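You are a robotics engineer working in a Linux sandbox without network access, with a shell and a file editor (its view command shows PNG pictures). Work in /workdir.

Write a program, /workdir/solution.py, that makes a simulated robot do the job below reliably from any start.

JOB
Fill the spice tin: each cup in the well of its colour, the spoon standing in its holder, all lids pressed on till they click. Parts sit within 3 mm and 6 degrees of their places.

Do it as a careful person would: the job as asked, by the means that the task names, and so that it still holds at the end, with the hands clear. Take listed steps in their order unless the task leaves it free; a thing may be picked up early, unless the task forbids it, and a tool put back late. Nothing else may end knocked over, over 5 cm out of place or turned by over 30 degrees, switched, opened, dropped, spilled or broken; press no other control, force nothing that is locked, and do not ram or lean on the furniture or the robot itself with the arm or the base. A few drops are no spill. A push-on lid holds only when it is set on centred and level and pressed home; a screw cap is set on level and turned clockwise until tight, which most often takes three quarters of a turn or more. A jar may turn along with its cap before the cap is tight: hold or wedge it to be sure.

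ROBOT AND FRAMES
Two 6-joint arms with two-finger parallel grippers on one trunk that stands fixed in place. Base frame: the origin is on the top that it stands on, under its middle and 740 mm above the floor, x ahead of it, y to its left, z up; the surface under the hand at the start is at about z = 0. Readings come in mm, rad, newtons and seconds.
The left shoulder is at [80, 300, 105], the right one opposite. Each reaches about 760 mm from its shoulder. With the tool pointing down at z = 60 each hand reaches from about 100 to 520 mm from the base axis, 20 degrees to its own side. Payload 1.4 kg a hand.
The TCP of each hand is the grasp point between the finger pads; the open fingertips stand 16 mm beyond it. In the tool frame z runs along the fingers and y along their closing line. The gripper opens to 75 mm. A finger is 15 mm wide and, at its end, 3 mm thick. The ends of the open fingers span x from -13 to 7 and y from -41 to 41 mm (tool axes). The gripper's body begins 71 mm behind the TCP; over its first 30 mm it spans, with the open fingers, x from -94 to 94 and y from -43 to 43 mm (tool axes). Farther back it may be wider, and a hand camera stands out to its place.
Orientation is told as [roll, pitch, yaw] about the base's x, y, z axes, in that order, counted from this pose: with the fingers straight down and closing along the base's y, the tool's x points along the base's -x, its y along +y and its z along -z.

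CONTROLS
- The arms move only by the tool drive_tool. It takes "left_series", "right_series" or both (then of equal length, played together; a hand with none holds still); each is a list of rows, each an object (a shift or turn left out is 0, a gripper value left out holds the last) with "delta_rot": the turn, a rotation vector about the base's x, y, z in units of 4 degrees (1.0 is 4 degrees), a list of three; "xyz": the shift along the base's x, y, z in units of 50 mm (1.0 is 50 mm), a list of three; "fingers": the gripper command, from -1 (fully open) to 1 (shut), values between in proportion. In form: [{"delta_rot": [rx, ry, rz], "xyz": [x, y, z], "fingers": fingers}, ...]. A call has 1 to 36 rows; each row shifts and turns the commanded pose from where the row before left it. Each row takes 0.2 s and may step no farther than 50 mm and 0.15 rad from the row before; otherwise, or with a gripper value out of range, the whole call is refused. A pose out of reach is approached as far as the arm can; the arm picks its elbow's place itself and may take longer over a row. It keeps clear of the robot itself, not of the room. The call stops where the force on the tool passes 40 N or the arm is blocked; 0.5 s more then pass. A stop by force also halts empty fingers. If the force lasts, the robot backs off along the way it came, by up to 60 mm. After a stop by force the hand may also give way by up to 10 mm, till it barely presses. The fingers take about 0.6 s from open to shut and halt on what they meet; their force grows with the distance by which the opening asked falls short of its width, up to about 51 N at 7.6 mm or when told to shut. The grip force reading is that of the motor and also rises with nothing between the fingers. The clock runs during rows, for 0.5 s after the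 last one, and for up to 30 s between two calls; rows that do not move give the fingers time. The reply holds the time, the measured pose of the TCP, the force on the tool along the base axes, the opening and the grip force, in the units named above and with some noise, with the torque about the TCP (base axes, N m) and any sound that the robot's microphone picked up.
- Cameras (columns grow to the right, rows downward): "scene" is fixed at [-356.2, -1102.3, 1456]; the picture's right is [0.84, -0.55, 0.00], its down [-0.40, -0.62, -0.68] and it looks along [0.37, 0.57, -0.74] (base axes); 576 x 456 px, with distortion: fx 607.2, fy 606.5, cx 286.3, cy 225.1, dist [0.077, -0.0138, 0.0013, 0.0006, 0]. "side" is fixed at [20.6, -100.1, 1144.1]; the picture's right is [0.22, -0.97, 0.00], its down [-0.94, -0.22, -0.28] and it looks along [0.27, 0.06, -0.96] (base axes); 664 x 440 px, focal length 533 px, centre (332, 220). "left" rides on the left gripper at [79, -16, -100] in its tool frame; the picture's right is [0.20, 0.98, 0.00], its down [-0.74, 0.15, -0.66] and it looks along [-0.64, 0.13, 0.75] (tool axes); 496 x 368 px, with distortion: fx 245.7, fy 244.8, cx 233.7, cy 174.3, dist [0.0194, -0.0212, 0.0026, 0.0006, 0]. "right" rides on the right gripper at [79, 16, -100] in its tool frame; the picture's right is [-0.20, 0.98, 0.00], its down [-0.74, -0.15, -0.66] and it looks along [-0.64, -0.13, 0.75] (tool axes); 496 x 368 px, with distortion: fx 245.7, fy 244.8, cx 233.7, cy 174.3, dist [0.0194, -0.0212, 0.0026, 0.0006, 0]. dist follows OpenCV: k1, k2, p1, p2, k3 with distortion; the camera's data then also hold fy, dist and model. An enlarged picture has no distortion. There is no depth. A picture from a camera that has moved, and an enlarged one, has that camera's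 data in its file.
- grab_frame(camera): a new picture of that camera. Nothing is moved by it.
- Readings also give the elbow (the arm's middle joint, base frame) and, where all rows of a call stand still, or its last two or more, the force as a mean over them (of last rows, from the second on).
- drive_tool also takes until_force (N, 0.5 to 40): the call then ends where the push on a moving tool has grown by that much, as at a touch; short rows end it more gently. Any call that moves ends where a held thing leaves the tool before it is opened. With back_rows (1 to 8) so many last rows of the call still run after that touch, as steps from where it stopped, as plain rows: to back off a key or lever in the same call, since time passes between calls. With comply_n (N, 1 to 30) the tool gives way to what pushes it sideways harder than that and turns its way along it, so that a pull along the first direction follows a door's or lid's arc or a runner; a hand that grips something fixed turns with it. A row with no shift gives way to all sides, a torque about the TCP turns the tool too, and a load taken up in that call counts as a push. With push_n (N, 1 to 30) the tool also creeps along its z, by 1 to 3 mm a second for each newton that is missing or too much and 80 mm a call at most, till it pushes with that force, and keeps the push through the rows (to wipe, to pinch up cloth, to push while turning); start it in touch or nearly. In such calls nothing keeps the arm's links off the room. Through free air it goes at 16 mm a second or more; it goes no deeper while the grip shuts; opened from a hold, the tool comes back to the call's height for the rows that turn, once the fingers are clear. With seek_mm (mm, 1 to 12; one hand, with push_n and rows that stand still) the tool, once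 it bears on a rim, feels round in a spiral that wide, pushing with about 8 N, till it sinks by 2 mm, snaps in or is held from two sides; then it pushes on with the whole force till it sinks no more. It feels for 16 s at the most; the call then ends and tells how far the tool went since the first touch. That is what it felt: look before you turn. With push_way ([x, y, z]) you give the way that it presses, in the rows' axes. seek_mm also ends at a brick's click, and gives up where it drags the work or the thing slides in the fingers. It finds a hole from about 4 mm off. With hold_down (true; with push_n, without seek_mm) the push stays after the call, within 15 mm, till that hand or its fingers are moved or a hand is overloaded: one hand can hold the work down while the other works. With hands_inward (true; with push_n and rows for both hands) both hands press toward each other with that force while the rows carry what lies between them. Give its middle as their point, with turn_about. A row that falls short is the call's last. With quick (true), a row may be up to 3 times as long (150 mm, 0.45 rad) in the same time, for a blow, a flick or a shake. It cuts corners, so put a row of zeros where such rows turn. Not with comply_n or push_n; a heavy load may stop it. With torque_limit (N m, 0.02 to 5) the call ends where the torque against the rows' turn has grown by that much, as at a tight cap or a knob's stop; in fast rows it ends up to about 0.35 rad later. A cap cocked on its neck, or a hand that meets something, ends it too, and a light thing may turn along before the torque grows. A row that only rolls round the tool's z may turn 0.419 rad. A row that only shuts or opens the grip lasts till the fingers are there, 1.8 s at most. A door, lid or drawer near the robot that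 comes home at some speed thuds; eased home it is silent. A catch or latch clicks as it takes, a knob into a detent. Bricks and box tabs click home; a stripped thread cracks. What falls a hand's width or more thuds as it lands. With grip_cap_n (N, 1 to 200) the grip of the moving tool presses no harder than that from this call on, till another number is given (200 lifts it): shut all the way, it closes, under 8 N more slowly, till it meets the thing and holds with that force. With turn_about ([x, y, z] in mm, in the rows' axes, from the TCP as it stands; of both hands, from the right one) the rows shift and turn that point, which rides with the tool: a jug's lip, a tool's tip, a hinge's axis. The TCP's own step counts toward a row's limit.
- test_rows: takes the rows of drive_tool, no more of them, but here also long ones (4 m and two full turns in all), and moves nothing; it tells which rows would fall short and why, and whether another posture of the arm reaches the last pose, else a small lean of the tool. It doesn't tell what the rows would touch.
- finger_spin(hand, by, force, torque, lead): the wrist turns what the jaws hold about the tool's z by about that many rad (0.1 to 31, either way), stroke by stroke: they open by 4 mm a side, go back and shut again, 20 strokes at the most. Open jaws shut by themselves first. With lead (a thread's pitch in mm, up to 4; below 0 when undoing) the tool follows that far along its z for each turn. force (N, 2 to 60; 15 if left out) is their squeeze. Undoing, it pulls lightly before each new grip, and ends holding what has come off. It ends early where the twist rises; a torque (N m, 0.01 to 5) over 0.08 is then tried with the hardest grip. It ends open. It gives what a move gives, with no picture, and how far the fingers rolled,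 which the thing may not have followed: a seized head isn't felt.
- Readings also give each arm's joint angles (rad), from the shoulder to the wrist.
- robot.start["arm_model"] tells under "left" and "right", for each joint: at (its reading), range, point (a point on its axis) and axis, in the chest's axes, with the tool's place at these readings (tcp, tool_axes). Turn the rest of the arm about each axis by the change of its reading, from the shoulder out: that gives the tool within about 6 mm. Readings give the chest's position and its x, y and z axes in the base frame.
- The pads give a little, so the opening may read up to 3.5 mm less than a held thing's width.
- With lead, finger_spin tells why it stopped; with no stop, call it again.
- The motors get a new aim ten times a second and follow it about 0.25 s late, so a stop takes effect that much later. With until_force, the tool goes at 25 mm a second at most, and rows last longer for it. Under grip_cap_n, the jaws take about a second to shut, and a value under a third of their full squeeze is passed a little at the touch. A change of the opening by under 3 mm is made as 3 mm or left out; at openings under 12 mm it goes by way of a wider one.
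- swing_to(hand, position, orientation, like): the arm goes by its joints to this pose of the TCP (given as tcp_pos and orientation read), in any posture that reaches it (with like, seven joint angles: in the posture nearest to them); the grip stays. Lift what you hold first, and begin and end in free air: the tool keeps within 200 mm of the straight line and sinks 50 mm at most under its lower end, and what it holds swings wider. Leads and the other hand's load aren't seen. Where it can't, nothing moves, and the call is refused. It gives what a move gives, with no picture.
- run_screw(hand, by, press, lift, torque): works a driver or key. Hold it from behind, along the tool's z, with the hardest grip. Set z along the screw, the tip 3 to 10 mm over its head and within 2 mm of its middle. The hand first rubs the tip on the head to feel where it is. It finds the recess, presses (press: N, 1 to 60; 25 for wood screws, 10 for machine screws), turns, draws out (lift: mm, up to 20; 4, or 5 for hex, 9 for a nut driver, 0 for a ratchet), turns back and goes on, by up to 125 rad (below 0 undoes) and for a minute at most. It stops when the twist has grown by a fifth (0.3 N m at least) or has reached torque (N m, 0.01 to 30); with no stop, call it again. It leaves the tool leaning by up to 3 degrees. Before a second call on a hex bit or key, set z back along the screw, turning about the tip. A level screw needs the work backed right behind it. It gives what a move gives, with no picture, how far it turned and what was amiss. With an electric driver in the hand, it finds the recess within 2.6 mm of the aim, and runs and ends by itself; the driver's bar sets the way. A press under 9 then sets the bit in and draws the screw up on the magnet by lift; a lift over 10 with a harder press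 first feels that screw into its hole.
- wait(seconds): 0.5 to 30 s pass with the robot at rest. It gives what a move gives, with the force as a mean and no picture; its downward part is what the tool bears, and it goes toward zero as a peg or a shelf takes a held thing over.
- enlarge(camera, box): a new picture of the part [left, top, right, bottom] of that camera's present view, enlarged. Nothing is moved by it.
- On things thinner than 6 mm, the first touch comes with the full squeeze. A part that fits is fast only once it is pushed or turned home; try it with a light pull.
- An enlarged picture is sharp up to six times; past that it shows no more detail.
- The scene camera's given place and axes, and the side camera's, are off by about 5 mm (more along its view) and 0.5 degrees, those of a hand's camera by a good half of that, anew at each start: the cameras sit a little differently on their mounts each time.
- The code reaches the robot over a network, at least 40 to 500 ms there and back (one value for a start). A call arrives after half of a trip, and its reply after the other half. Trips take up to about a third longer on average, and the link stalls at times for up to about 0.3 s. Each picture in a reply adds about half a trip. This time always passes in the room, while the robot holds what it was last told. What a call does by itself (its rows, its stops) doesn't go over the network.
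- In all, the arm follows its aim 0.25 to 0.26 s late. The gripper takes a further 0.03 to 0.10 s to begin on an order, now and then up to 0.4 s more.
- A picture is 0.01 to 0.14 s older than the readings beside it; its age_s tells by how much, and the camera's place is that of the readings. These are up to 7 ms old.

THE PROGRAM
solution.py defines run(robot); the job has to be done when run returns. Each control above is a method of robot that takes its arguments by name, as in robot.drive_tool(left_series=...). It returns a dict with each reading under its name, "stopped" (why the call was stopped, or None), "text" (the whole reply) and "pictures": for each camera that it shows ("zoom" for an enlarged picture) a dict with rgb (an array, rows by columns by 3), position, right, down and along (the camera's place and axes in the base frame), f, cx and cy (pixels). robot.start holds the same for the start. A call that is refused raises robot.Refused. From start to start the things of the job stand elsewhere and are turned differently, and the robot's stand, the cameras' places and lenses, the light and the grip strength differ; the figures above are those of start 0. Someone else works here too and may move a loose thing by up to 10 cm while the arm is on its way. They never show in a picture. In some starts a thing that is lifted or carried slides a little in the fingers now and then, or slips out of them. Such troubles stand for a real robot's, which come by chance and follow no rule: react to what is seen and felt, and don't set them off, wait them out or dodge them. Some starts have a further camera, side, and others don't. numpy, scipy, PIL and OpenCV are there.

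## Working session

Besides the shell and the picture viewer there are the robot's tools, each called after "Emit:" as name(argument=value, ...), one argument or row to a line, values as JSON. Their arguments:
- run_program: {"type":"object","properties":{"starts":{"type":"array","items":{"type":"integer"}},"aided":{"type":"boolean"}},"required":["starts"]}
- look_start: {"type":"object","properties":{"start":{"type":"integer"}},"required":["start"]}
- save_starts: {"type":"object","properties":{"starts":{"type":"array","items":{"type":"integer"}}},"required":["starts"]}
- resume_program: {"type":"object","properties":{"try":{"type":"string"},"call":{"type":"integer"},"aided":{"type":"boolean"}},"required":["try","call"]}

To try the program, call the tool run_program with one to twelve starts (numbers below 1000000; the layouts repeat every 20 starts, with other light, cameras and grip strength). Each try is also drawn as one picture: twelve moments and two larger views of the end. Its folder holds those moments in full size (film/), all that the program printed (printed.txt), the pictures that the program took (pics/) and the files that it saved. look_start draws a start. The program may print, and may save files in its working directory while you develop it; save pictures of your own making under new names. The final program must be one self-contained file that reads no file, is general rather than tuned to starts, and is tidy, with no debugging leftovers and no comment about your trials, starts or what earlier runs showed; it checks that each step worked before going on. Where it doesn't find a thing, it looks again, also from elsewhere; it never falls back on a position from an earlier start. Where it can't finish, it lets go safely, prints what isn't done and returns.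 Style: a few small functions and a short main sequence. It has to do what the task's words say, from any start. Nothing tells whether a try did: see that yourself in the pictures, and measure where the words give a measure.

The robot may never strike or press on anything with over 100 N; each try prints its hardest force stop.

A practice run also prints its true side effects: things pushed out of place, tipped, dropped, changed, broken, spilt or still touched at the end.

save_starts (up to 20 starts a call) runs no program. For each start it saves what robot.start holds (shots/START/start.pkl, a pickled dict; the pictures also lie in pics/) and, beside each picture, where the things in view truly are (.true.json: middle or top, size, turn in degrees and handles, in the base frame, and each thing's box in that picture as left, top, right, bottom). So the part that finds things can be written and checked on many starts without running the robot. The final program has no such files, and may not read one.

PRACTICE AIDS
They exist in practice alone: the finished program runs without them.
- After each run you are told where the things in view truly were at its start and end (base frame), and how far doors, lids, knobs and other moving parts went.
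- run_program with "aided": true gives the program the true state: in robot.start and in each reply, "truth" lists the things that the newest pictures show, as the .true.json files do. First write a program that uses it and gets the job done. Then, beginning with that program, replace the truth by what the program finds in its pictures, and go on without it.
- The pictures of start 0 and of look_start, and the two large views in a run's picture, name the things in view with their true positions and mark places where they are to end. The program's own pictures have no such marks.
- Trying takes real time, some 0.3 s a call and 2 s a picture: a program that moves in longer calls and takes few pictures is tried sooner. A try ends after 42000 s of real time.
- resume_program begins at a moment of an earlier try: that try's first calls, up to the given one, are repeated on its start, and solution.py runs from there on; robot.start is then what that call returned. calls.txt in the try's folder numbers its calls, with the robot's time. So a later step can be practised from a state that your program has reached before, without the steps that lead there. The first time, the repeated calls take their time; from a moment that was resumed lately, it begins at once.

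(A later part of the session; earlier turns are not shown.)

View /workdir/pics/m.jpg

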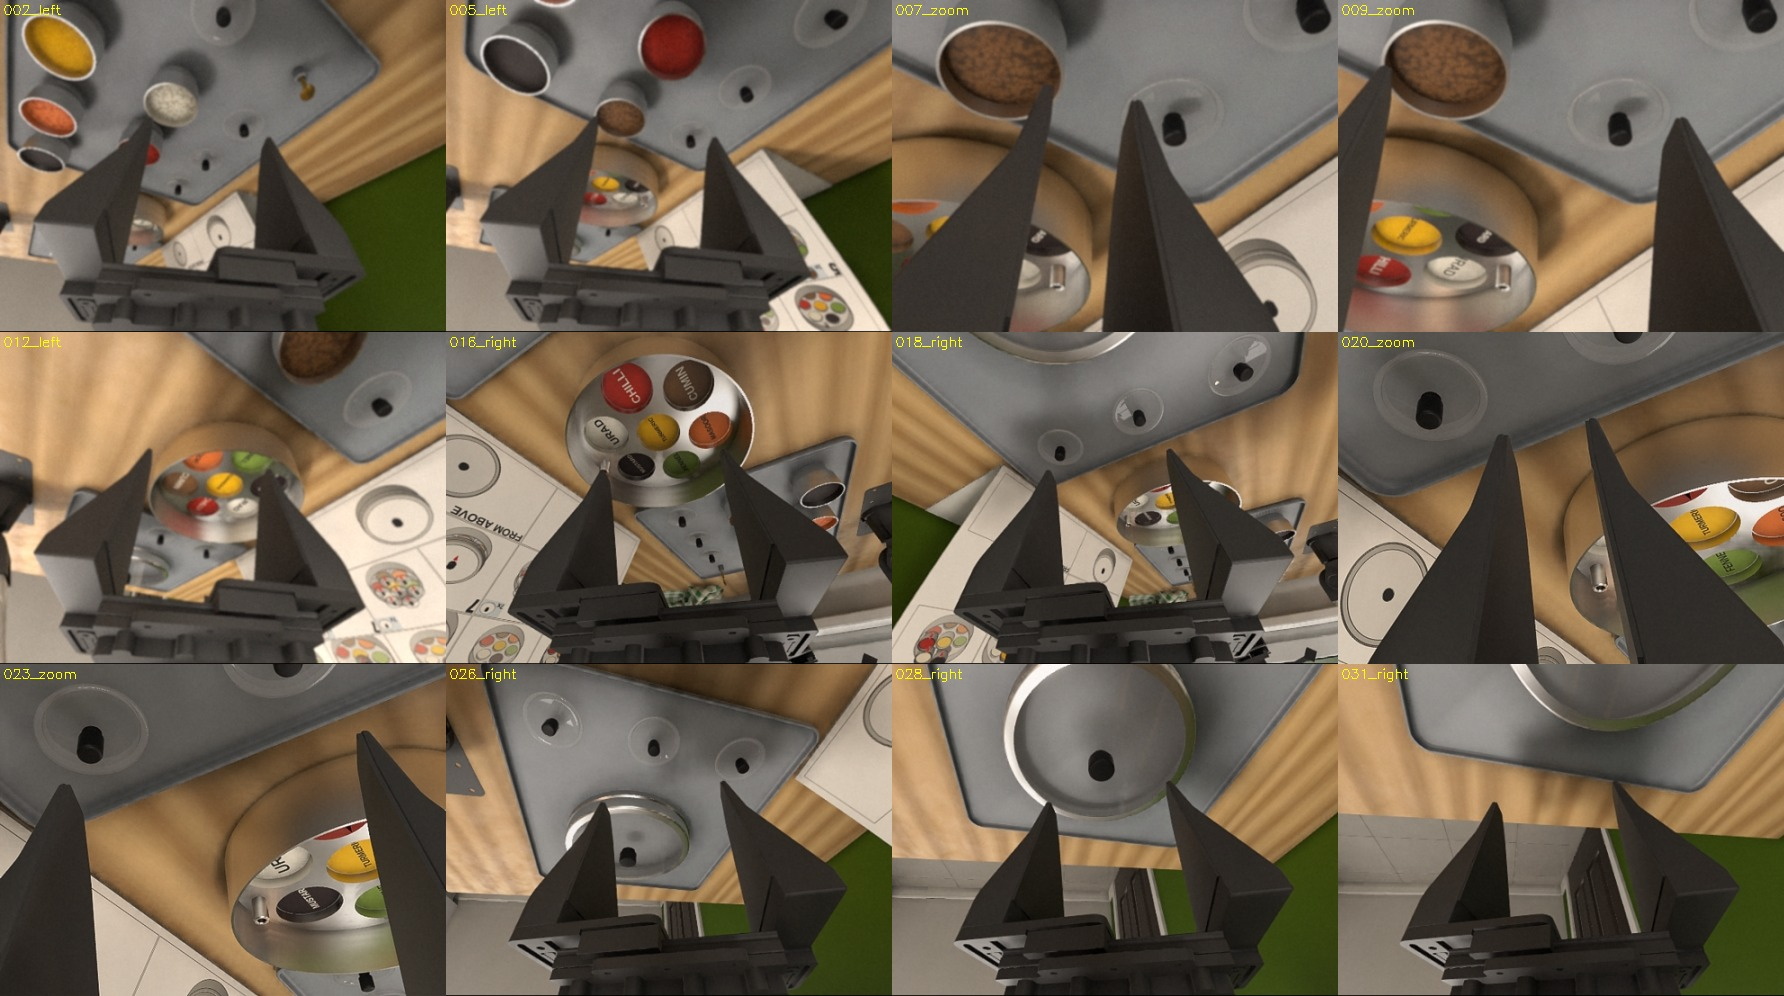

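```bash
cd /workdir && ls && cat src/a_arm.py && cat src/z_dev.py && nproc && free -g
```

```text
an1.py
an2.py
an3.py
an4.py
base.py
kin.py
kin2.py
mont.py
ov.py
pics
plot.py
runs
shots
solution.py
src
start0
views.pkl
vis.py
import itertools

import cv2
import numpy as np
from scipy.ndimage import gaussian_filter1d
from scipy.optimize import least_squares, linear_sum_assignment
from scipy.spatial.transform import Rotation

UP = np.array([0.0, 0.0, 1.0])
DOWN = np.diag([-1.0, 1.0, -1.0])          # tool axes with the fingers straight down
JOINTS = [0, 1, 3, 4, 5, 6]                # the readings that belong to real joints
PLAY = np.array([7, 18, 18, 13, 11, 11]) / 1000   # rad by which friction holds each joint back
FULL_OPEN = 75.0


class Trouble(Exception):
    """A step did not work out."""


def rot(vector):
    return cv2.Rodrigues(np.asarray(vector, float))[0]


def rotvec(matrix):
    return Rotation.from_matrix(matrix).as_rotvec()


def tool_axes(yaw, lean):
    """Tool axes: fingers leaning by `lean` degrees toward `yaw`, closing level across it."""
    return rot(UP * np.radians(yaw)) @ rot([0, -np.radians(lean), 0]) @ DOWN


def heading(degrees):
    return np.array([np.cos(np.radians(degrees)), np.sin(np.radians(degrees)), 0.0])


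def bearing(vector):
    return np.degrees(np.arctan2(vector[1], vector[0]))


def wrap(degrees, period=360.0):
    return (degrees + period / 2) % period - period / 2


def apart(a, b):
    return float(np.hypot(a[0] - b[0], a[1] - b[1]))


def at_height(point, z):
    return np.array([point[0], point[1], z], float)


class Chain:
    """Kinematics of one arm."""

    def __init__(self, model, chest):
        self.rest = np.array(model["at"])[JOINTS]
        self.limits = np.array(model["range"])[JOINTS]
        self.points = np.array(model["point"])[JOINTS] + chest
        axes = np.array(model["axis"])[JOINTS]
        self.axes = axes / np.linalg.norm(axes, axis=1)[:, None]
        self.tcp = np.array(model["tcp"]) + chest
        self.tool = Rotation.from_matrix(np.array(model["tool_axes"]).T).as_matrix()
        self.base = self.points[0]

    def forward(self, q):
        """TCP, tool axes and Jacobian (turns weighted as 200 mm per rad)."""
        turn, shift, points, axes = np.eye(3), np.zeros(3), [], []
        for point, axis, angle in zip(self.points, self.axes, q - self.rest):
            points.append(turn @ point + shift)
            axes.append(turn @ axis)
            turn = turn @ rot(axis * angle)
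            shift = points[-1] - turn @ point
        tcp, axes = turn @ self.tcp + shift, np.array(axes)
        return tcp, turn @ self.tool, np.vstack([np.cross(axes, tcp - points).T, 200 * axes.T])

    def inverse(self, tcp, axes, q=None, margin=0.0):
        """Joint angles for a pose, or None if it is out of reach."""
        if q is None:
            q = self.rest.copy()
            q[0] = self.axes[0, 2] * np.radians(bearing(tcp - self.base))
        for _ in range(30):
            here, now, jacobian = self.forward(q)
            error = np.r_[tcp - here, 200 * rotvec(axes @ now.T)]
            if np.linalg.norm(error) < 0.02:
                return q
            step = np.linalg.solve(jacobian.T @ jacobian + 4 * np.eye(6), jacobian.T @ error)
            q = np.clip(q + step / max(1, 2 * np.abs(step).max()),
                        self.limits[:, 0] + margin, self.limits[:, 1] - margin)
        return None


class Arm:
    """One arm. Poses are true poses: the readings, corrected by what its camera has seen."""

    def __init__(self, robot, side):
        self.robot, self.side = robot, side
        start = robot.start
        self.chain = Chain(start["arm_model"][side], np.array(start["chest position"]))
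        self.skew, self.shift = np.eye(3), np.zeros(3)   # true pose against the readings
        self.slack = np.zeros(6)                         # command minus joint angle
        self.way, self.lead, self.gain = np.ones(6), PLAY, 0.7
        self.read(start)

    def read(self, reply):
        self.reply = reply
        self.read_tcp = np.array(reply[self.side + "_tcp_pos"])
        self.read_axes = Rotation.from_euler("xyz", reply[self.side + "_orientation"]).as_matrix() @ DOWN
        self.width = reply[self.side + "_grip_width"]
        self.force = np.array(reply.get(self.side + "_mean force", reply[self.side + "_contact_force"]))
        coarse = np.array(reply[self.side + "_joint angles"])[JOINTS]
        here, _, jacobian = self.chain.forward(coarse)
        self.q = coarse + np.linalg.pinv(jacobian[:3]) @ (self.read_tcp - here)

    @property
    def tcp(self):
        return self.read_tcp + self.shift

    @property
    def axes(self):
        return self.skew @ self.read_axes

    def joints_for(self, tcp, axes, near=None, margin=0.0):
        return self.chain.inverse(tcp - self.shift, self.skew.T @ axes, near, margin)

    def drive(self, commands, opening=None, rest=0, **options):
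        """Play joint commands as rows; keep track of the slack in each joint."""
        before, command = self.q, self.q + self.slack
        last, rows = self.chain.forward(command), []
        for target in commands:
            pose = self.chain.forward(target)
            shift, turn = pose[0] - last[0], rotvec(pose[1] @ last[1].T)
            parts = int(max(np.linalg.norm(shift) / 48, np.linalg.norm(turn) / 0.145)) + 1
            rows += [{"xyz": list(shift / 50 / parts), "delta_rot": list(np.degrees(turn) / 4 / parts)}] * parts
            last, command = pose, target
        rows += [{"xyz": [0, 0, 0]}] * rest
        if opening is not None:
            rows = [dict(row, fingers=float(np.clip(1 - 2 * opening / FULL_OPEN, -1, 1))) for row in rows]
        for first in range(0, len(rows), 36):
            reply = self.robot.drive_tool(**{self.side + "_series": rows[first:first + 36]}, **options)
            self.read(reply)
            if reply["stopped"]:
                self.slack = np.zeros(6)
                return reply
        self.slack = command - self.q
        return reply

    def follow(self, path, rest=1, **options):
        """Go through joint postures, leading each joint by its friction."""
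        commands, last, lead = [], self.q, self.slack.copy()
        for q in path:
            moves = np.abs(q - last) > 0.001
            lead = np.where(moves, np.sign(q - last) * PLAY, lead)
            last = np.where(moves, q, last)
            commands.append(last + lead)
        before = self.q
        reply = self.drive(commands, rest=rest, **options)
        slid = (np.abs(self.q - before) > 0.01) & (np.abs(self.q - path[-1]) < 0.05)
        self.slack += np.where(slid, 0.3 * (lead - self.slack), 0)
        return reply

    def line(self, tcp, axes=None, pace=20.0, **options):
        """Move straight to a pose, `pace` mm to a row."""
        axes = self.axes if axes is None else axes
        turn = rotvec(axes @ self.axes.T)
        count = int(max(np.linalg.norm(tcp - self.tcp) / pace, np.linalg.norm(turn) / 0.1)) + 1
        path = [self.q]
        for part in np.arange(1, count + 1) / count:
            path.append(self.joints_for(self.tcp + part * (tcp - self.tcp), rot(part * turn) @ self.axes, path[-1]))
            if path[-1] is None:
                raise Trouble(f"the {self.side} hand cannot reach {np.round(tcp)}")
        return self.follow(path[1:], **options)

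    def swing(self, tcp, axes, pace=35.0):
        """Move by the joints to a pose in free air."""
        goal = self.joints_for(tcp, axes)
        if goal is None:
            raise Trouble(f"the {self.side} hand cannot reach {np.round(tcp)}")
        count = int(max(np.linalg.norm(tcp - self.tcp) / pace, np.abs(goal - self.q).max() / 0.11)) + 2
        return self.follow([self.q + (goal - self.q) * part for part in np.arange(1, count + 1) / count], rest=2)

    def land(self, tcp, axes, rise=12.0, rows=3):
        """Come down on a pose in one run, from a little above; joints that creep would jump."""
        goal = self.joints_for(tcp, axes, self.q)
        above = self.joints_for(tcp + rise * UP, axes, goal)
        if goal is None or above is None:
            raise Trouble(f"the {self.side} hand cannot reach {np.round(tcp)}")
        way = np.where(goal - above < -0.004, -1, 1)
        above = goal - way * np.maximum(way * (goal - above), 0.014)
        lead = np.where(way == self.way, self.lead, way * PLAY)
        back = above - way * PLAY
        commands = [back, back] + [above + lead + (goal - above) * k / rows for k in range(rows + 1)]
        reply = self.drive(commands, rest=1)
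        self.way, self.lead = way, lead + self.gain * (self.slack - lead)
        return reply

    def grip(self, opening, **options):
        return self.drive([], opening=opening, rest=4, **options)


import pickle
LOG=[]
class Spy:
    """dev only: records every call"""
    def __init__(s,robot): s.r=robot; s.start=robot.start; s.Refused=robot.Refused; s.tag=''
    def __getattr__(s,name):
        f=getattr(s.r,name)
        def call(**kw):
            r=f(**kw)
            LOG.append(dict(name=name,kw=kw,tag=s.tag,r={k:v for k,v in r.items()}))
            return r
        return call
    def save(s,**extra): pickle.dump(dict(log=LOG,start=s.start,**extra),open('log.pkl','wb'))
2
               total        used        free      shared  buff/cache   available
Mem:               3           0           3           0           0           3
Swap:              0           0           0
```

```bash
cd /workdir && cat vis.py && cat mont.py && cat plot.py && cat kin2.py && cat solution.py | tail -60 && ls runs shots/0 shots/0/pics
```

```text
import numpy as np, cv2
from scipy.spatial.transform import Rotation as Rot
from scipy.optimize import least_squares
from scipy.ndimage import map_coordinates, gaussian_filter1d
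def rv(v): return cv2.Rodrigues(np.asarray(v,float))[0]
def lg(R): return Rot.from_matrix(R).as_rotvec()
def campose(p):
    A=np.array([p['right'],p['down'],p['along']]).T
    u,_,v=np.linalg.svd(A);return np.array(p['position'],float),u@v
def proj(p,c,R,X):
    Y=(X-c)@R;x=Y[...,0]/Y[...,2];y=Y[...,1]/Y[...,2]
    if p.get('dist') is not None:
        k1,k2,p1,p2,k3=p['dist'];r=x*x+y*y;g=1+k1*r+k2*r*r
        x,y=x*g+2*p1*x*y+p2*(r+2*x*x),y*g+p1*(r+2*y*y)+2*p2*x*y
    return np.stack([p['f']*x+p['cx']-.5,p.get('fy',p['f'])*y+p['cy']-.5],-1)
def circle(c,r,n=60):
    a=np.arange(n)*2*np.pi/n
    return np.array(c)+r*np.c_[np.cos(a),np.sin(a),0*a]
def edges(p,lab,uv,w):
    t=np.roll(uv,-1,0)-np.roll(uv,1,0);t/=np.linalg.norm(t,axis=1)[:,None];n=np.c_[t[:,1],-t[:,0]]
    s=np.arange(-w-2,w+2.01,.5)
    P=uv[:,None]+s[None,:,None]*n[:,None]
    v=sum(cv2.remap(lab,(P[...,0]+k*t[:,None,0]).astype(np.float32),(P[...,1]+k*t[:,None,1]).astype(np.float32),cv2.INTER_LINEAR) for k in (-1,0,1))/3
    g=np.linalg.norm(gaussian_filter1d(v,1.5,axis=1,order=1),axis=2)*2
    g2=g*np.exp(-.5*(s/w)**2)
    i=g2[:,4:-4].argmax(1)+4;k=np.arange(len(i));a,b,c=g[k,i-1],g[k,i],g[k,i+1]
    d=s[i]+.5*np.clip(.5*(a-c)/(a-2*b+c-1e-9),-1,1)
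    h,ww=lab.shape[:2]
    ok=(P[...,0].min(1)>1)&(P[...,0].max(1)<ww-2)&(P[...,1].min(1)>1)&(P[...,1].max(1)<h-2)&(b>1.5)
    return uv+d[:,None]*n,n,ok,b
def tolab(rgb): return cv2.cvtColor(rgb.astype(np.float32)/255,cv2.COLOR_RGB2Lab)*np.float32([1,1,1])
def draw(p,c,R,curves,s=2,im=None,col=(0,255,0)):
    if im is None: im=cv2.resize(p['rgb'][...,::-1],None,fx=s,fy=s,interpolation=cv2.INTER_CUBIC)
    for X in curves:
        for u in proj(p,c,R,X):
            if np.abs(u).max()<5000: cv2.circle(im,(int(round((u[0]+.5)*s-.5)),int(round((u[1]+.5)*s-.5))),0,col,-1)
    return im
import sys, cv2, numpy as np
# usage: mont.py out cols scale files...
out,cols,scale=sys.argv[1],int(sys.argv[2]),float(sys.argv[3])
ims=[cv2.imread(f) for f in sys.argv[4:]]
h=max(i.shape[0] for i in ims);w=max(i.shape[1] for i in ims)
l=[]
for f,i in zip(sys.argv[4:],ims):
    c=np.zeros((h,w,3),np.uint8);c[:i.shape[0],:i.shape[1]]=i
    c=cv2.resize(c,None,fx=scale,fy=scale,interpolation=cv2.INTER_AREA if scale<1 else cv2.INTER_CUBIC)
    cv2.putText(c,f.split('/')[-1][:-4],(3,14),0,0.45,(0,255,255),1)
    l.append(c)
while len(l)%cols: l.append(np.zeros_like(l[0]))
cv2.imwrite(out,np.vstack([np.hstack(l[k:k+cols]) for k in range(0,len(l),cols)]),[cv2.IMWRITE_JPEG_QUALITY,92])
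import numpy as np, cv2
COL=[(255,0,0),(0,0,255),(0,150,0),(0,0,0),(200,0,200),(0,150,200)]
def panel(series,w=300,h=240,title='',line=True):
    im=np.full((h,w,3),255,np.uint8)
    X=np.concatenate([s[0] for s in series]);Y=np.concatenate([s[1] for s in series])
    x0,x1,y0,y1=X.min(),X.max()+1e-9,Y.min(),Y.max()+1e-9
    for (x,y),c in zip(series,COL):
        P=np.c_[8+(np.array(x)-x0)/(x1-x0)*(w-16),h-8-(np.array(y)-y0)/(y1-y0)*(h-30)].round().astype(np.int32)
        if line: cv2.polylines(im,[P],False,c,1,cv2.LINE_AA)
        else:
            for p in P: cv2.circle(im,tuple(map(int,p)),2,c,-1)
    cv2.putText(im,f'{title} x{x0:.3g}..{x1:.3g} y{y0:.3g}..{y1:.3g}',(3,13),0,0.42,(0,0,0),1,cv2.LINE_AA)
    cv2.rectangle(im,(0,0),(w-1,h-1),(180,180,180));return im
def grid(l,cols,out='pics/m.png'):
    h=max(i.shape[0] for i in l);w=max(i.shape[1] for i in l)
    l=[cv2.copyMakeBorder(i,0,h-i.shape[0],0,w-i.shape[1],0) for i in l]
    while len(l)%cols:l.append(np.zeros_like(l[0]))
    cv2.imwrite(out,np.vstack([np.hstack(l[k:k+cols]) for k in range(0,len(l),cols)]))
import numpy as np, cv2, pickle, json
DOWN=np.diag([-1.,1,-1]);JOINTS=[0,1,3,4,5,6]
def rv(v): return cv2.Rodrigues(np.asarray(v,float))[0]
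def lg(R): return cv2.Rodrigues(np.ascontiguousarray(R))[0].ravel()
def tool(yaw,tilt): return rv([0,0,np.radians(yaw)])@rv([0,-np.radians(tilt),0])@DOWN
class Chain:
    def __init__(s,m):
        s.at=np.array(m['at'])[JOINTS];s.lim=np.array(m['range'])[JOINTS];s.pt=np.array(m['point'])[JOINTS];a=np.array(m['axis'])[JOINTS]
        s.ax=a/np.linalg.norm(a,axis=1)[:,None];s.tcp=np.array(m['tcp']);u,_,v=np.linalg.svd(np.array(m['tool_axes']).T);s.R=u@v
    def fk(s,q):
        R=np.eye(3);t=np.array([0,0,105.]);P=[];A=[]
        for p,a,d in zip(s.pt,s.ax,q-s.at):
            P.append(R@p+t);A.append(R@a);R=R@rv(a*d);t=P[-1]-R@p
        p=R@s.tcp+t;A=np.array(A)
        return p,R@s.R,np.vstack([np.cross(A,p-np.array(P)).T,200*A.T])
    def ik(s,p,R,m=0.03):
        q=s.at.copy();q[0]=s.ax[0,2]*np.arctan2(p[1]-s.pt[0,1],p[0]-s.pt[0,0])
        for k in range(40):
            pp,RR,J=s.fk(q);e=np.r_[p-pp,200*lg(R@RR.T)]
            if np.linalg.norm(e)<.02: return q
            d=np.linalg.solve(J.T@J+np.eye(6)*4,J.T@e);q=np.clip(q+d/max(1,np.abs(d).max()/.5),s.lim[:,0]+m,s.lim[:,1]-m)
def layout(n):
    T={};L=[]
    for c in ('scene','side','left','right'):
        for t in json.load(open(f'shots/{n}/pics/000_{c}.true.json'))['things']:
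            if t['name']=='clear cup lid':
                if t['centre'] not in L: L.append(t['centre'])
            else: T[t['name'].split()[-1] if 'cup' not in t['name'] else t['name'].split()[0]]=(np.array(t['centre']),t['yaw']+90)
    if 'spoon' not in T: T['spoon']=(T['fennel'][0]+(T['urad'][0]-T['turmeric'][0])*2,T['fennel'][1])
    return T,L
if __name__=='__main__':
  for n in range(20):
    d=pickle.load(open(f'shots/{n}/start.pkl','rb'));T,_=layout(n)
    sp=T['spoon'][0];a=np.radians(T['tin'][1]);h=T['tin'][0]+80*np.array([np.cos(a),np.sin(a),0])
    out=[]
    for side in('left','right'):
        C=Chain(d['arm_model'][side]);far=h if side=='left' else sp;zs=(62,80) if side=='left' else (48,75)
        az=np.degrees(np.arctan2(far[1]-C.pt[0,1],far[0]-60));dist=np.hypot(far[1]-C.pt[0,1],far[0]-60)
        def mint(yaws,sg):
            for t in range(0,80,3):
                for y in yaws:
                    if all(C.ik(np.r_[far[:2],z],tool(y,sg*t)) is not None for z in zs): return t,round(y)
        s=np.sign(az)
        out.append((side,round(dist),round(az),'radial',mint([az],1),'across',mint([s*90],1),'fwd',mint([0],1),'camup',mint([az-s*k for k in (100,110,120,130,140)],-1)))
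    print(n,*out,flush=True)
        for part in np.arange(1, count + 1) / count:
            path.append(self.joints_for(self.tcp + part * (tcp - self.tcp), rot(part * turn) @ self.axes, path[-1]))
            if path[-1] is None:
                raise Trouble(f"the {self.side} hand cannot reach {np.round(tcp)}")
        return self.follow(path[1:], **options)

    def swing(self, tcp, axes, pace=35.0):
        """Move by the joints to a pose in free air."""
        goal = self.joints_for(tcp, axes)
        if goal is None:
            raise Trouble(f"the {self.side} hand cannot reach {np.round(tcp)}")
        count = int(max(np.linalg.norm(tcp - self.tcp) / pace, np.abs(goal - self.q).max() / 0.11)) + 2
        return self.follow([self.q + (goal - self.q) * part for part in np.arange(1, count + 1) / count], rest=2)

    def land(self, tcp, axes, rise=12.0, rows=3):
        """Come down on a pose in one run, from a little above; joints that creep would jump."""
        goal = self.joints_for(tcp, axes, self.q)
        above = self.joints_for(tcp + rise * UP, axes, goal)
        if goal is None or above is None:
            raise Trouble(f"the {self.side} hand cannot reach {np.round(tcp)}")
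        way = np.where(goal - above < -0.004, -1, 1)
        above = goal - way * np.maximum(way * (goal - above), 0.014)
        lead = np.where(way == self.way, self.lead, way * PLAY)
        back = above - way * PLAY
        commands = [back, back] + [above + lead + (goal - above) * k / rows for k in range(rows + 1)]
        reply = self.drive(commands, rest=1)
        self.way, self.lead = way, lead + self.gain * (self.slack - lead)
        return reply

    def grip(self, opening, **options):
        return self.drive([], opening=opening, rest=4, **options)


import pickle
LOG=[]
class Spy:
    """dev only: records every call"""
    def __init__(s,robot): s.r=robot; s.start=robot.start; s.Refused=robot.Refused; s.tag=''
    def __getattr__(s,name):
        f=getattr(s.r,name)
        def call(**kw):
            r=f(**kw)
            LOG.append(dict(name=name,kw=kw,tag=s.tag,r={k:v for k,v in r.items()}))
            return r
        return call
    def save(s,**extra): pickle.dump(dict(log=LOG,start=s.start,**extra),open('log.pkl','wb'))
def run(robot):
    robot=Spy(robot)
    L,R=Arm(robot,'left'),Arm(robot,'right')
    def go(A,p,yaw,lean): A.swing(np.array(p,float),tool_axes(yaw,lean))
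    try:
        for A,poses in ((L,[(310,330,145,-70),(290,160,145,-70),(250,10,130,-70)]),(R,[(310,-150,145,70),(330,-340,145,70),(310,-260,145,-70),(290,-430,145,-70),(250,-570,130,-70)])):
            for k,(x,y,z,yaw) in enumerate(poses):
                go(A,[x,y,z],yaw,8);robot.tag='survey';robot.grab_frame(camera=A.side)
                if k==1:
                    robot.tag='fing'
                    for w in (20,75):
                        A.grip(w);robot.enlarge(camera=A.side,box=[145,100,345,248])
            go(A,[300,420 if A is L else -450,140],0,10)
    finally: robot.save()
runs:
002_start0
003_start0
004_start0
004_start6
005_start3
006_start3
007_start3
008_start0
008_start1
008_start10
008_start13
008_start17
008_start19
008_start2
008_start4
008_start5
008_start6
008_start7
008_start9

shots/0:
pics
start.pkl

shots/0/pics:
000_left.json
000_left.png
000_left.true.json
000_right.json
000_right.png
000_right.true.json
000_scene.json
000_scene.png
000_scene.true.json
000_side.json
000_side.png
000_side.true.json
```

View /workdir/start0/pics/000_side.png

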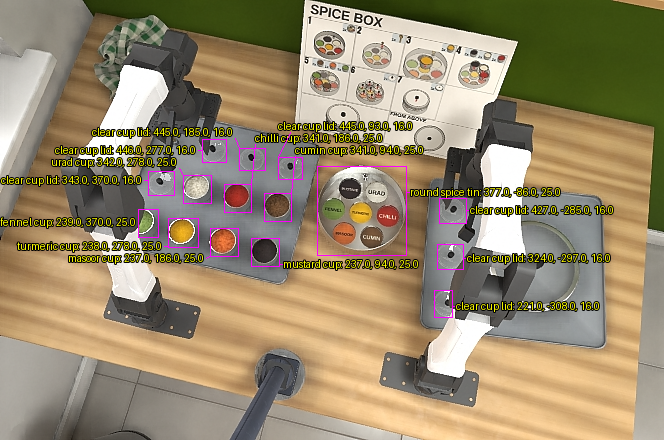

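View /workdir/start0/pics/000_scene.png

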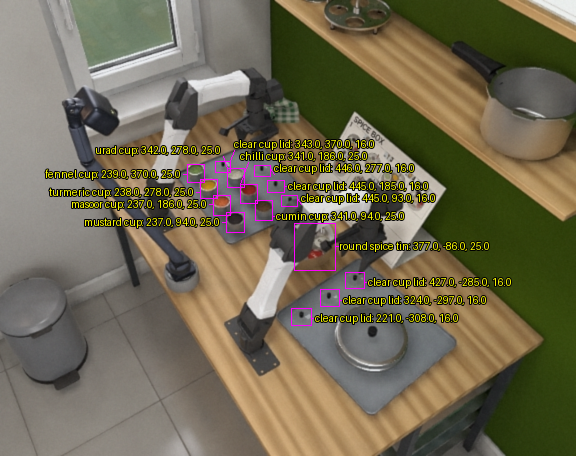

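```bash
cd /workdir && cat shots/0/pics/000_side.true.json | head -c 2500; echo; ls runs/008_start7 runs/008_start7/pics; ls runs/007_start3/pics
```

```text
{"time_s": 0.0, "things": [{"name": "round spice tin", "centre": [377.0, -86.0, 25.0], "size": [192.0, 192.0, 50.0], "yaw": -84.0, "tilt": 0, "foot_top_z": [0.0, 50.0], "box": [317, 166, 406, 255]}, {"name": "little brass spoon", "centre": [447.0, 369.0, 30.0], "size": [15.0, 6.0, 53.0], "yaw": -90.0, "tilt": 0, "foot_top_z": [4.0, 57.0]}, {"name": "mustard cup", "centre": [237.0, 94.0, 25.0], "size": [56.0, 56.0, 42.0], "yaw": -90.0, "tilt": 0, "foot_top_z": [4.0, 46.0], "box": [251, 238, 279, 266]}, {"name": "masoor cup", "centre": [237.0, 186.0, 25.0], "size": [56.0, 56.0, 42.0], "yaw": -90.0, "tilt": 0, "foot_top_z": [4.0, 46.0], "box": [210, 228, 238, 256]}, {"name": "turmeric cup", "centre": [238.0, 278.0, 25.0], "size": [56.0, 56.0, 42.0], "yaw": -90.0, "tilt": 0, "foot_top_z": [4.0, 46.0], "box": [168, 218, 198, 247]}, {"name": "fennel cup", "centre": [239.0, 370.0, 25.0], "size": [56.0, 56.0, 42.0], "yaw": -90.0, "tilt": 0, "foot_top_z": [4.0, 46.0], "box": [138, 209, 158, 237]}, {"name": "cumin cup", "centre": [341.0, 94.0, 25.0], "size": [56.0, 56.0, 42.0], "yaw": -90.0, "tilt": 0, "foot_top_z": [4.0, 46.0], "box": [264, 193, 291, 221]}, {"name": "chilli cup", "centre": [341.0, 186.0, 25.0], "size": [56.0, 56.0, 42.0], "yaw": -90.0, "tilt": 0, "foot_top_z": [4.0, 46.0], "box": [224, 184, 251, 212]}, {"name": "urad cup", "centre": [342.0, 278.0, 25.0], "size": [56.0, 56.0, 42.0], "yaw": -90.0, "tilt": 0, "foot_top_z": [4.0, 46.0], "box": [183, 175, 211, 203]}, {"name": "clear cup lid", "centre": [343.0, 370.0, 16.0], "size": [58.0, 58.0, 24.0], "yaw": -90.0, "tilt": 0, "foot_top_z": [4.0, 28.0], "box": [148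, 171, 174, 195]}, {"name": "clear cup lid", "centre": [445.0, 93.0, 16.0], "size": [58.0, 58.0, 24.0], "yaw": -90.0, "tilt": 0, "foot_top_z": [4.0, 28.0], "box": [278, 157, 302, 179]}, {"name": "clear cup lid", "centre": [445.0, 185.0, 16.0], "size": [58.0, 58.0, 24.0], "yaw": -90.0, "tilt": 0, "foot_top_z": [4.0, 28.0], "box": [239, 148, 265, 170]}, {"name": "clear cup lid", "centre": [446.0, 277.0, 16.0], "size": [58.0, 58.0, 24.0], "yaw": -90.0, "tilt": 0, "foot_top_z": [4.0, 28.0], "box": [202, 139, 226, 162]}, {"name": "clear cup lid", "centre": [221.0, -308.0, 16.0], "size": [58.0, 58.0, 24.0], "yaw": -84.0, "tilt": 0, "foot_top_z": [4.0, 28.0], "box": [434, 290, 452, 317]}, {"name": "clear cup lid", "centre": [324.0, -297.0, 16.0], "size": [58.0, 58.0, 24.0], "yaw": -84.0, "tilt": 0, "foot_top_z": [4.0, 28.0], "box": [437, 244, 463, 269
runs/008_start7:
calls.txt
film
film.png
log.pkl
pics
printed.txt
solution.py

runs/008_start7/pics:
000_left.json
000_left.png
000_right.json
000_right.png
000_scene.json
000_scene.png
000_side.json
000_side.png
002_left.json
002_left.png
005_left.json
005_left.png
007_zoom.json
007_zoom.png
009_zoom.json
009_zoom.png
012_left.json
012_left.png
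016_right.json
016_right.png
018_right.json
018_right.png
020_zoom.json
020_zoom.png
023_zoom.json
023_zoom.png
026_right.json
026_right.png
028_right.json
028_right.png
031_right.json
031_right.png
000_left.json
000_left.png
000_right.json
000_right.png
000_scene.json
000_scene.png
000_side.json
000_side.png
122_left.json
122_left.png
123_zoom.json
123_zoom.png
126_left.json
126_left.png
127_zoom.json
127_zoom.png
129_left.json
129_left.png
130_zoom.json
130_zoom.png
132_left.json
132_left.png
133_zoom.json
133_zoom.png
135_left.json
135_left.png
136_zoom.json
136_zoom.png
139_left.json
139_left.png
140_zoom.json
140_zoom.png
142_left.json
142_left.png
143_zoom.json
143_zoom.png
145_right.json
145_right.png
146_zoom.json
146_zoom.png
148_right.json
148_right.png
149_zoom.json
149_zoom.png
154_right.json
154_right.png
155_zoom.json
155_zoom.png
156_right.json
156_right.png
157_zoom.json
157_zoom.png
159_right.json
159_right.png
160_zoom.json
160_zoom.png
161_right.json
161_right.png
163_zoom.json
163_zoom.png
165_zoom.json
165_zoom.png
167_zoom.json
167_zoom.png
169_zoom.json
169_zoom.png
171_zoom.json
171_zoom.png
```

```bash
cd /workdir && P=runs/007_start3/pics && python mont.py pics/m.jpg 4 0.8 $P/122_left.png $P/123_zoom.png $P/127_zoom.png $P/130_zoom.png $P/133_zoom.png $P/135_left.png $P/136_zoom.png $P/140_zoom.png $P/142_left.png $P/143_zoom.png $P/145_right.png $P/146_zoom.png $P/149_zoom.png $P/155_zoom.png $P/157_zoom.png $P/160_zoom.png && echo ok
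```

```text
ok
```

View /workdir/pics/m.jpg

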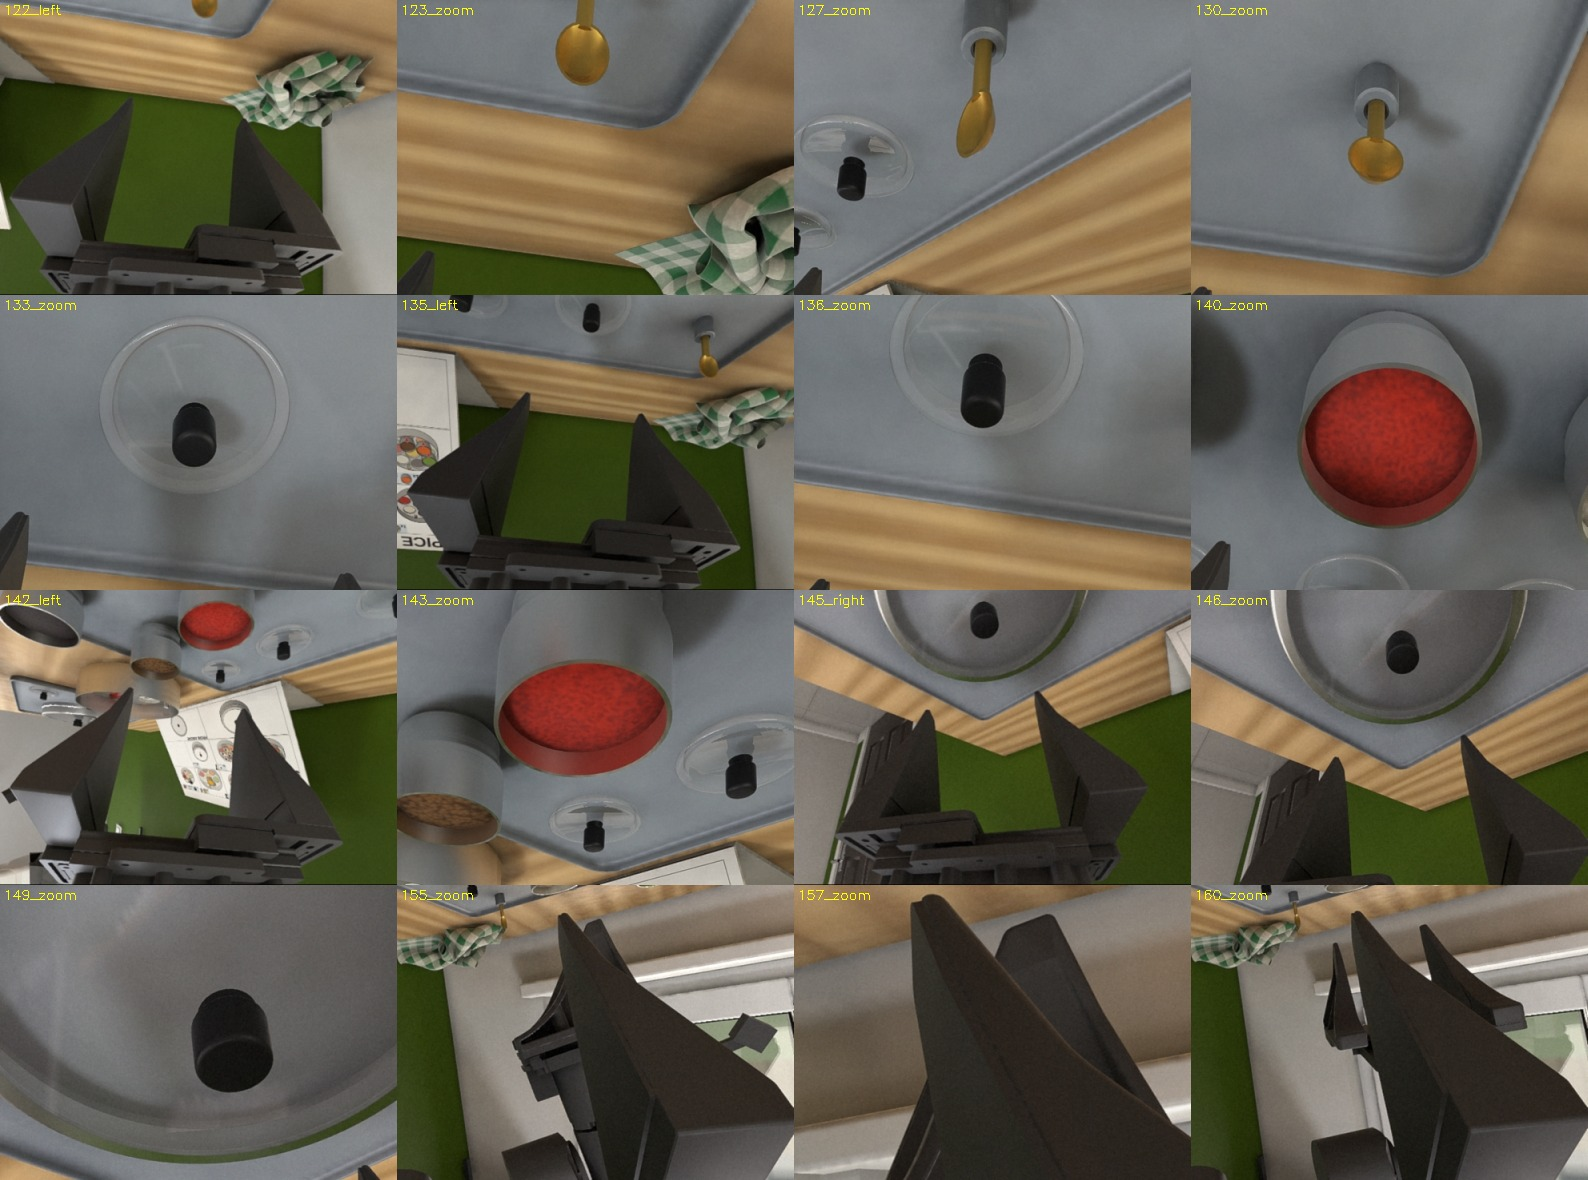

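```bash
cd /workdir && P=runs/008_start7/pics && Q=runs/008_start2/pics && python mont.py pics/m.jpg 4 0.9 $P/002_left.png $P/005_left.png $P/012_left.png $P/016_right.png $P/018_right.png $P/026_right.png $P/028_right.png $P/031_right.png $P/007_zoom.png $P/009_zoom.png $P/020_zoom.png $P/023_zoom.png && ls runs/004_start0/pics | grep png | tr '\n' ' '
```

```text
000_left.png 000_right.png 000_scene.png 000_side.png 002_right.png 003_zoom.png 006_right.png 007_zoom.png 009_right.png 010_zoom.png 013_right.png 014_zoom.png 016_right.png 017_zoom.png 020_right.png 021_zoom.png 024_right.png 025_zoom.png 027_right.png 028_zoom.png 031_right.png 032_zoom.png 035_right.png 036_zoom.png 039_right.png 040_zoom.png 043_zoom.png 047_left.png 048_zoom.png 050_left.png 051_zoom.png 054_left.png 055_zoom.png 057_left.png 058_zoom.png 061_left.png 062_zoom.png 065_left.png 066_zoom.png 
```

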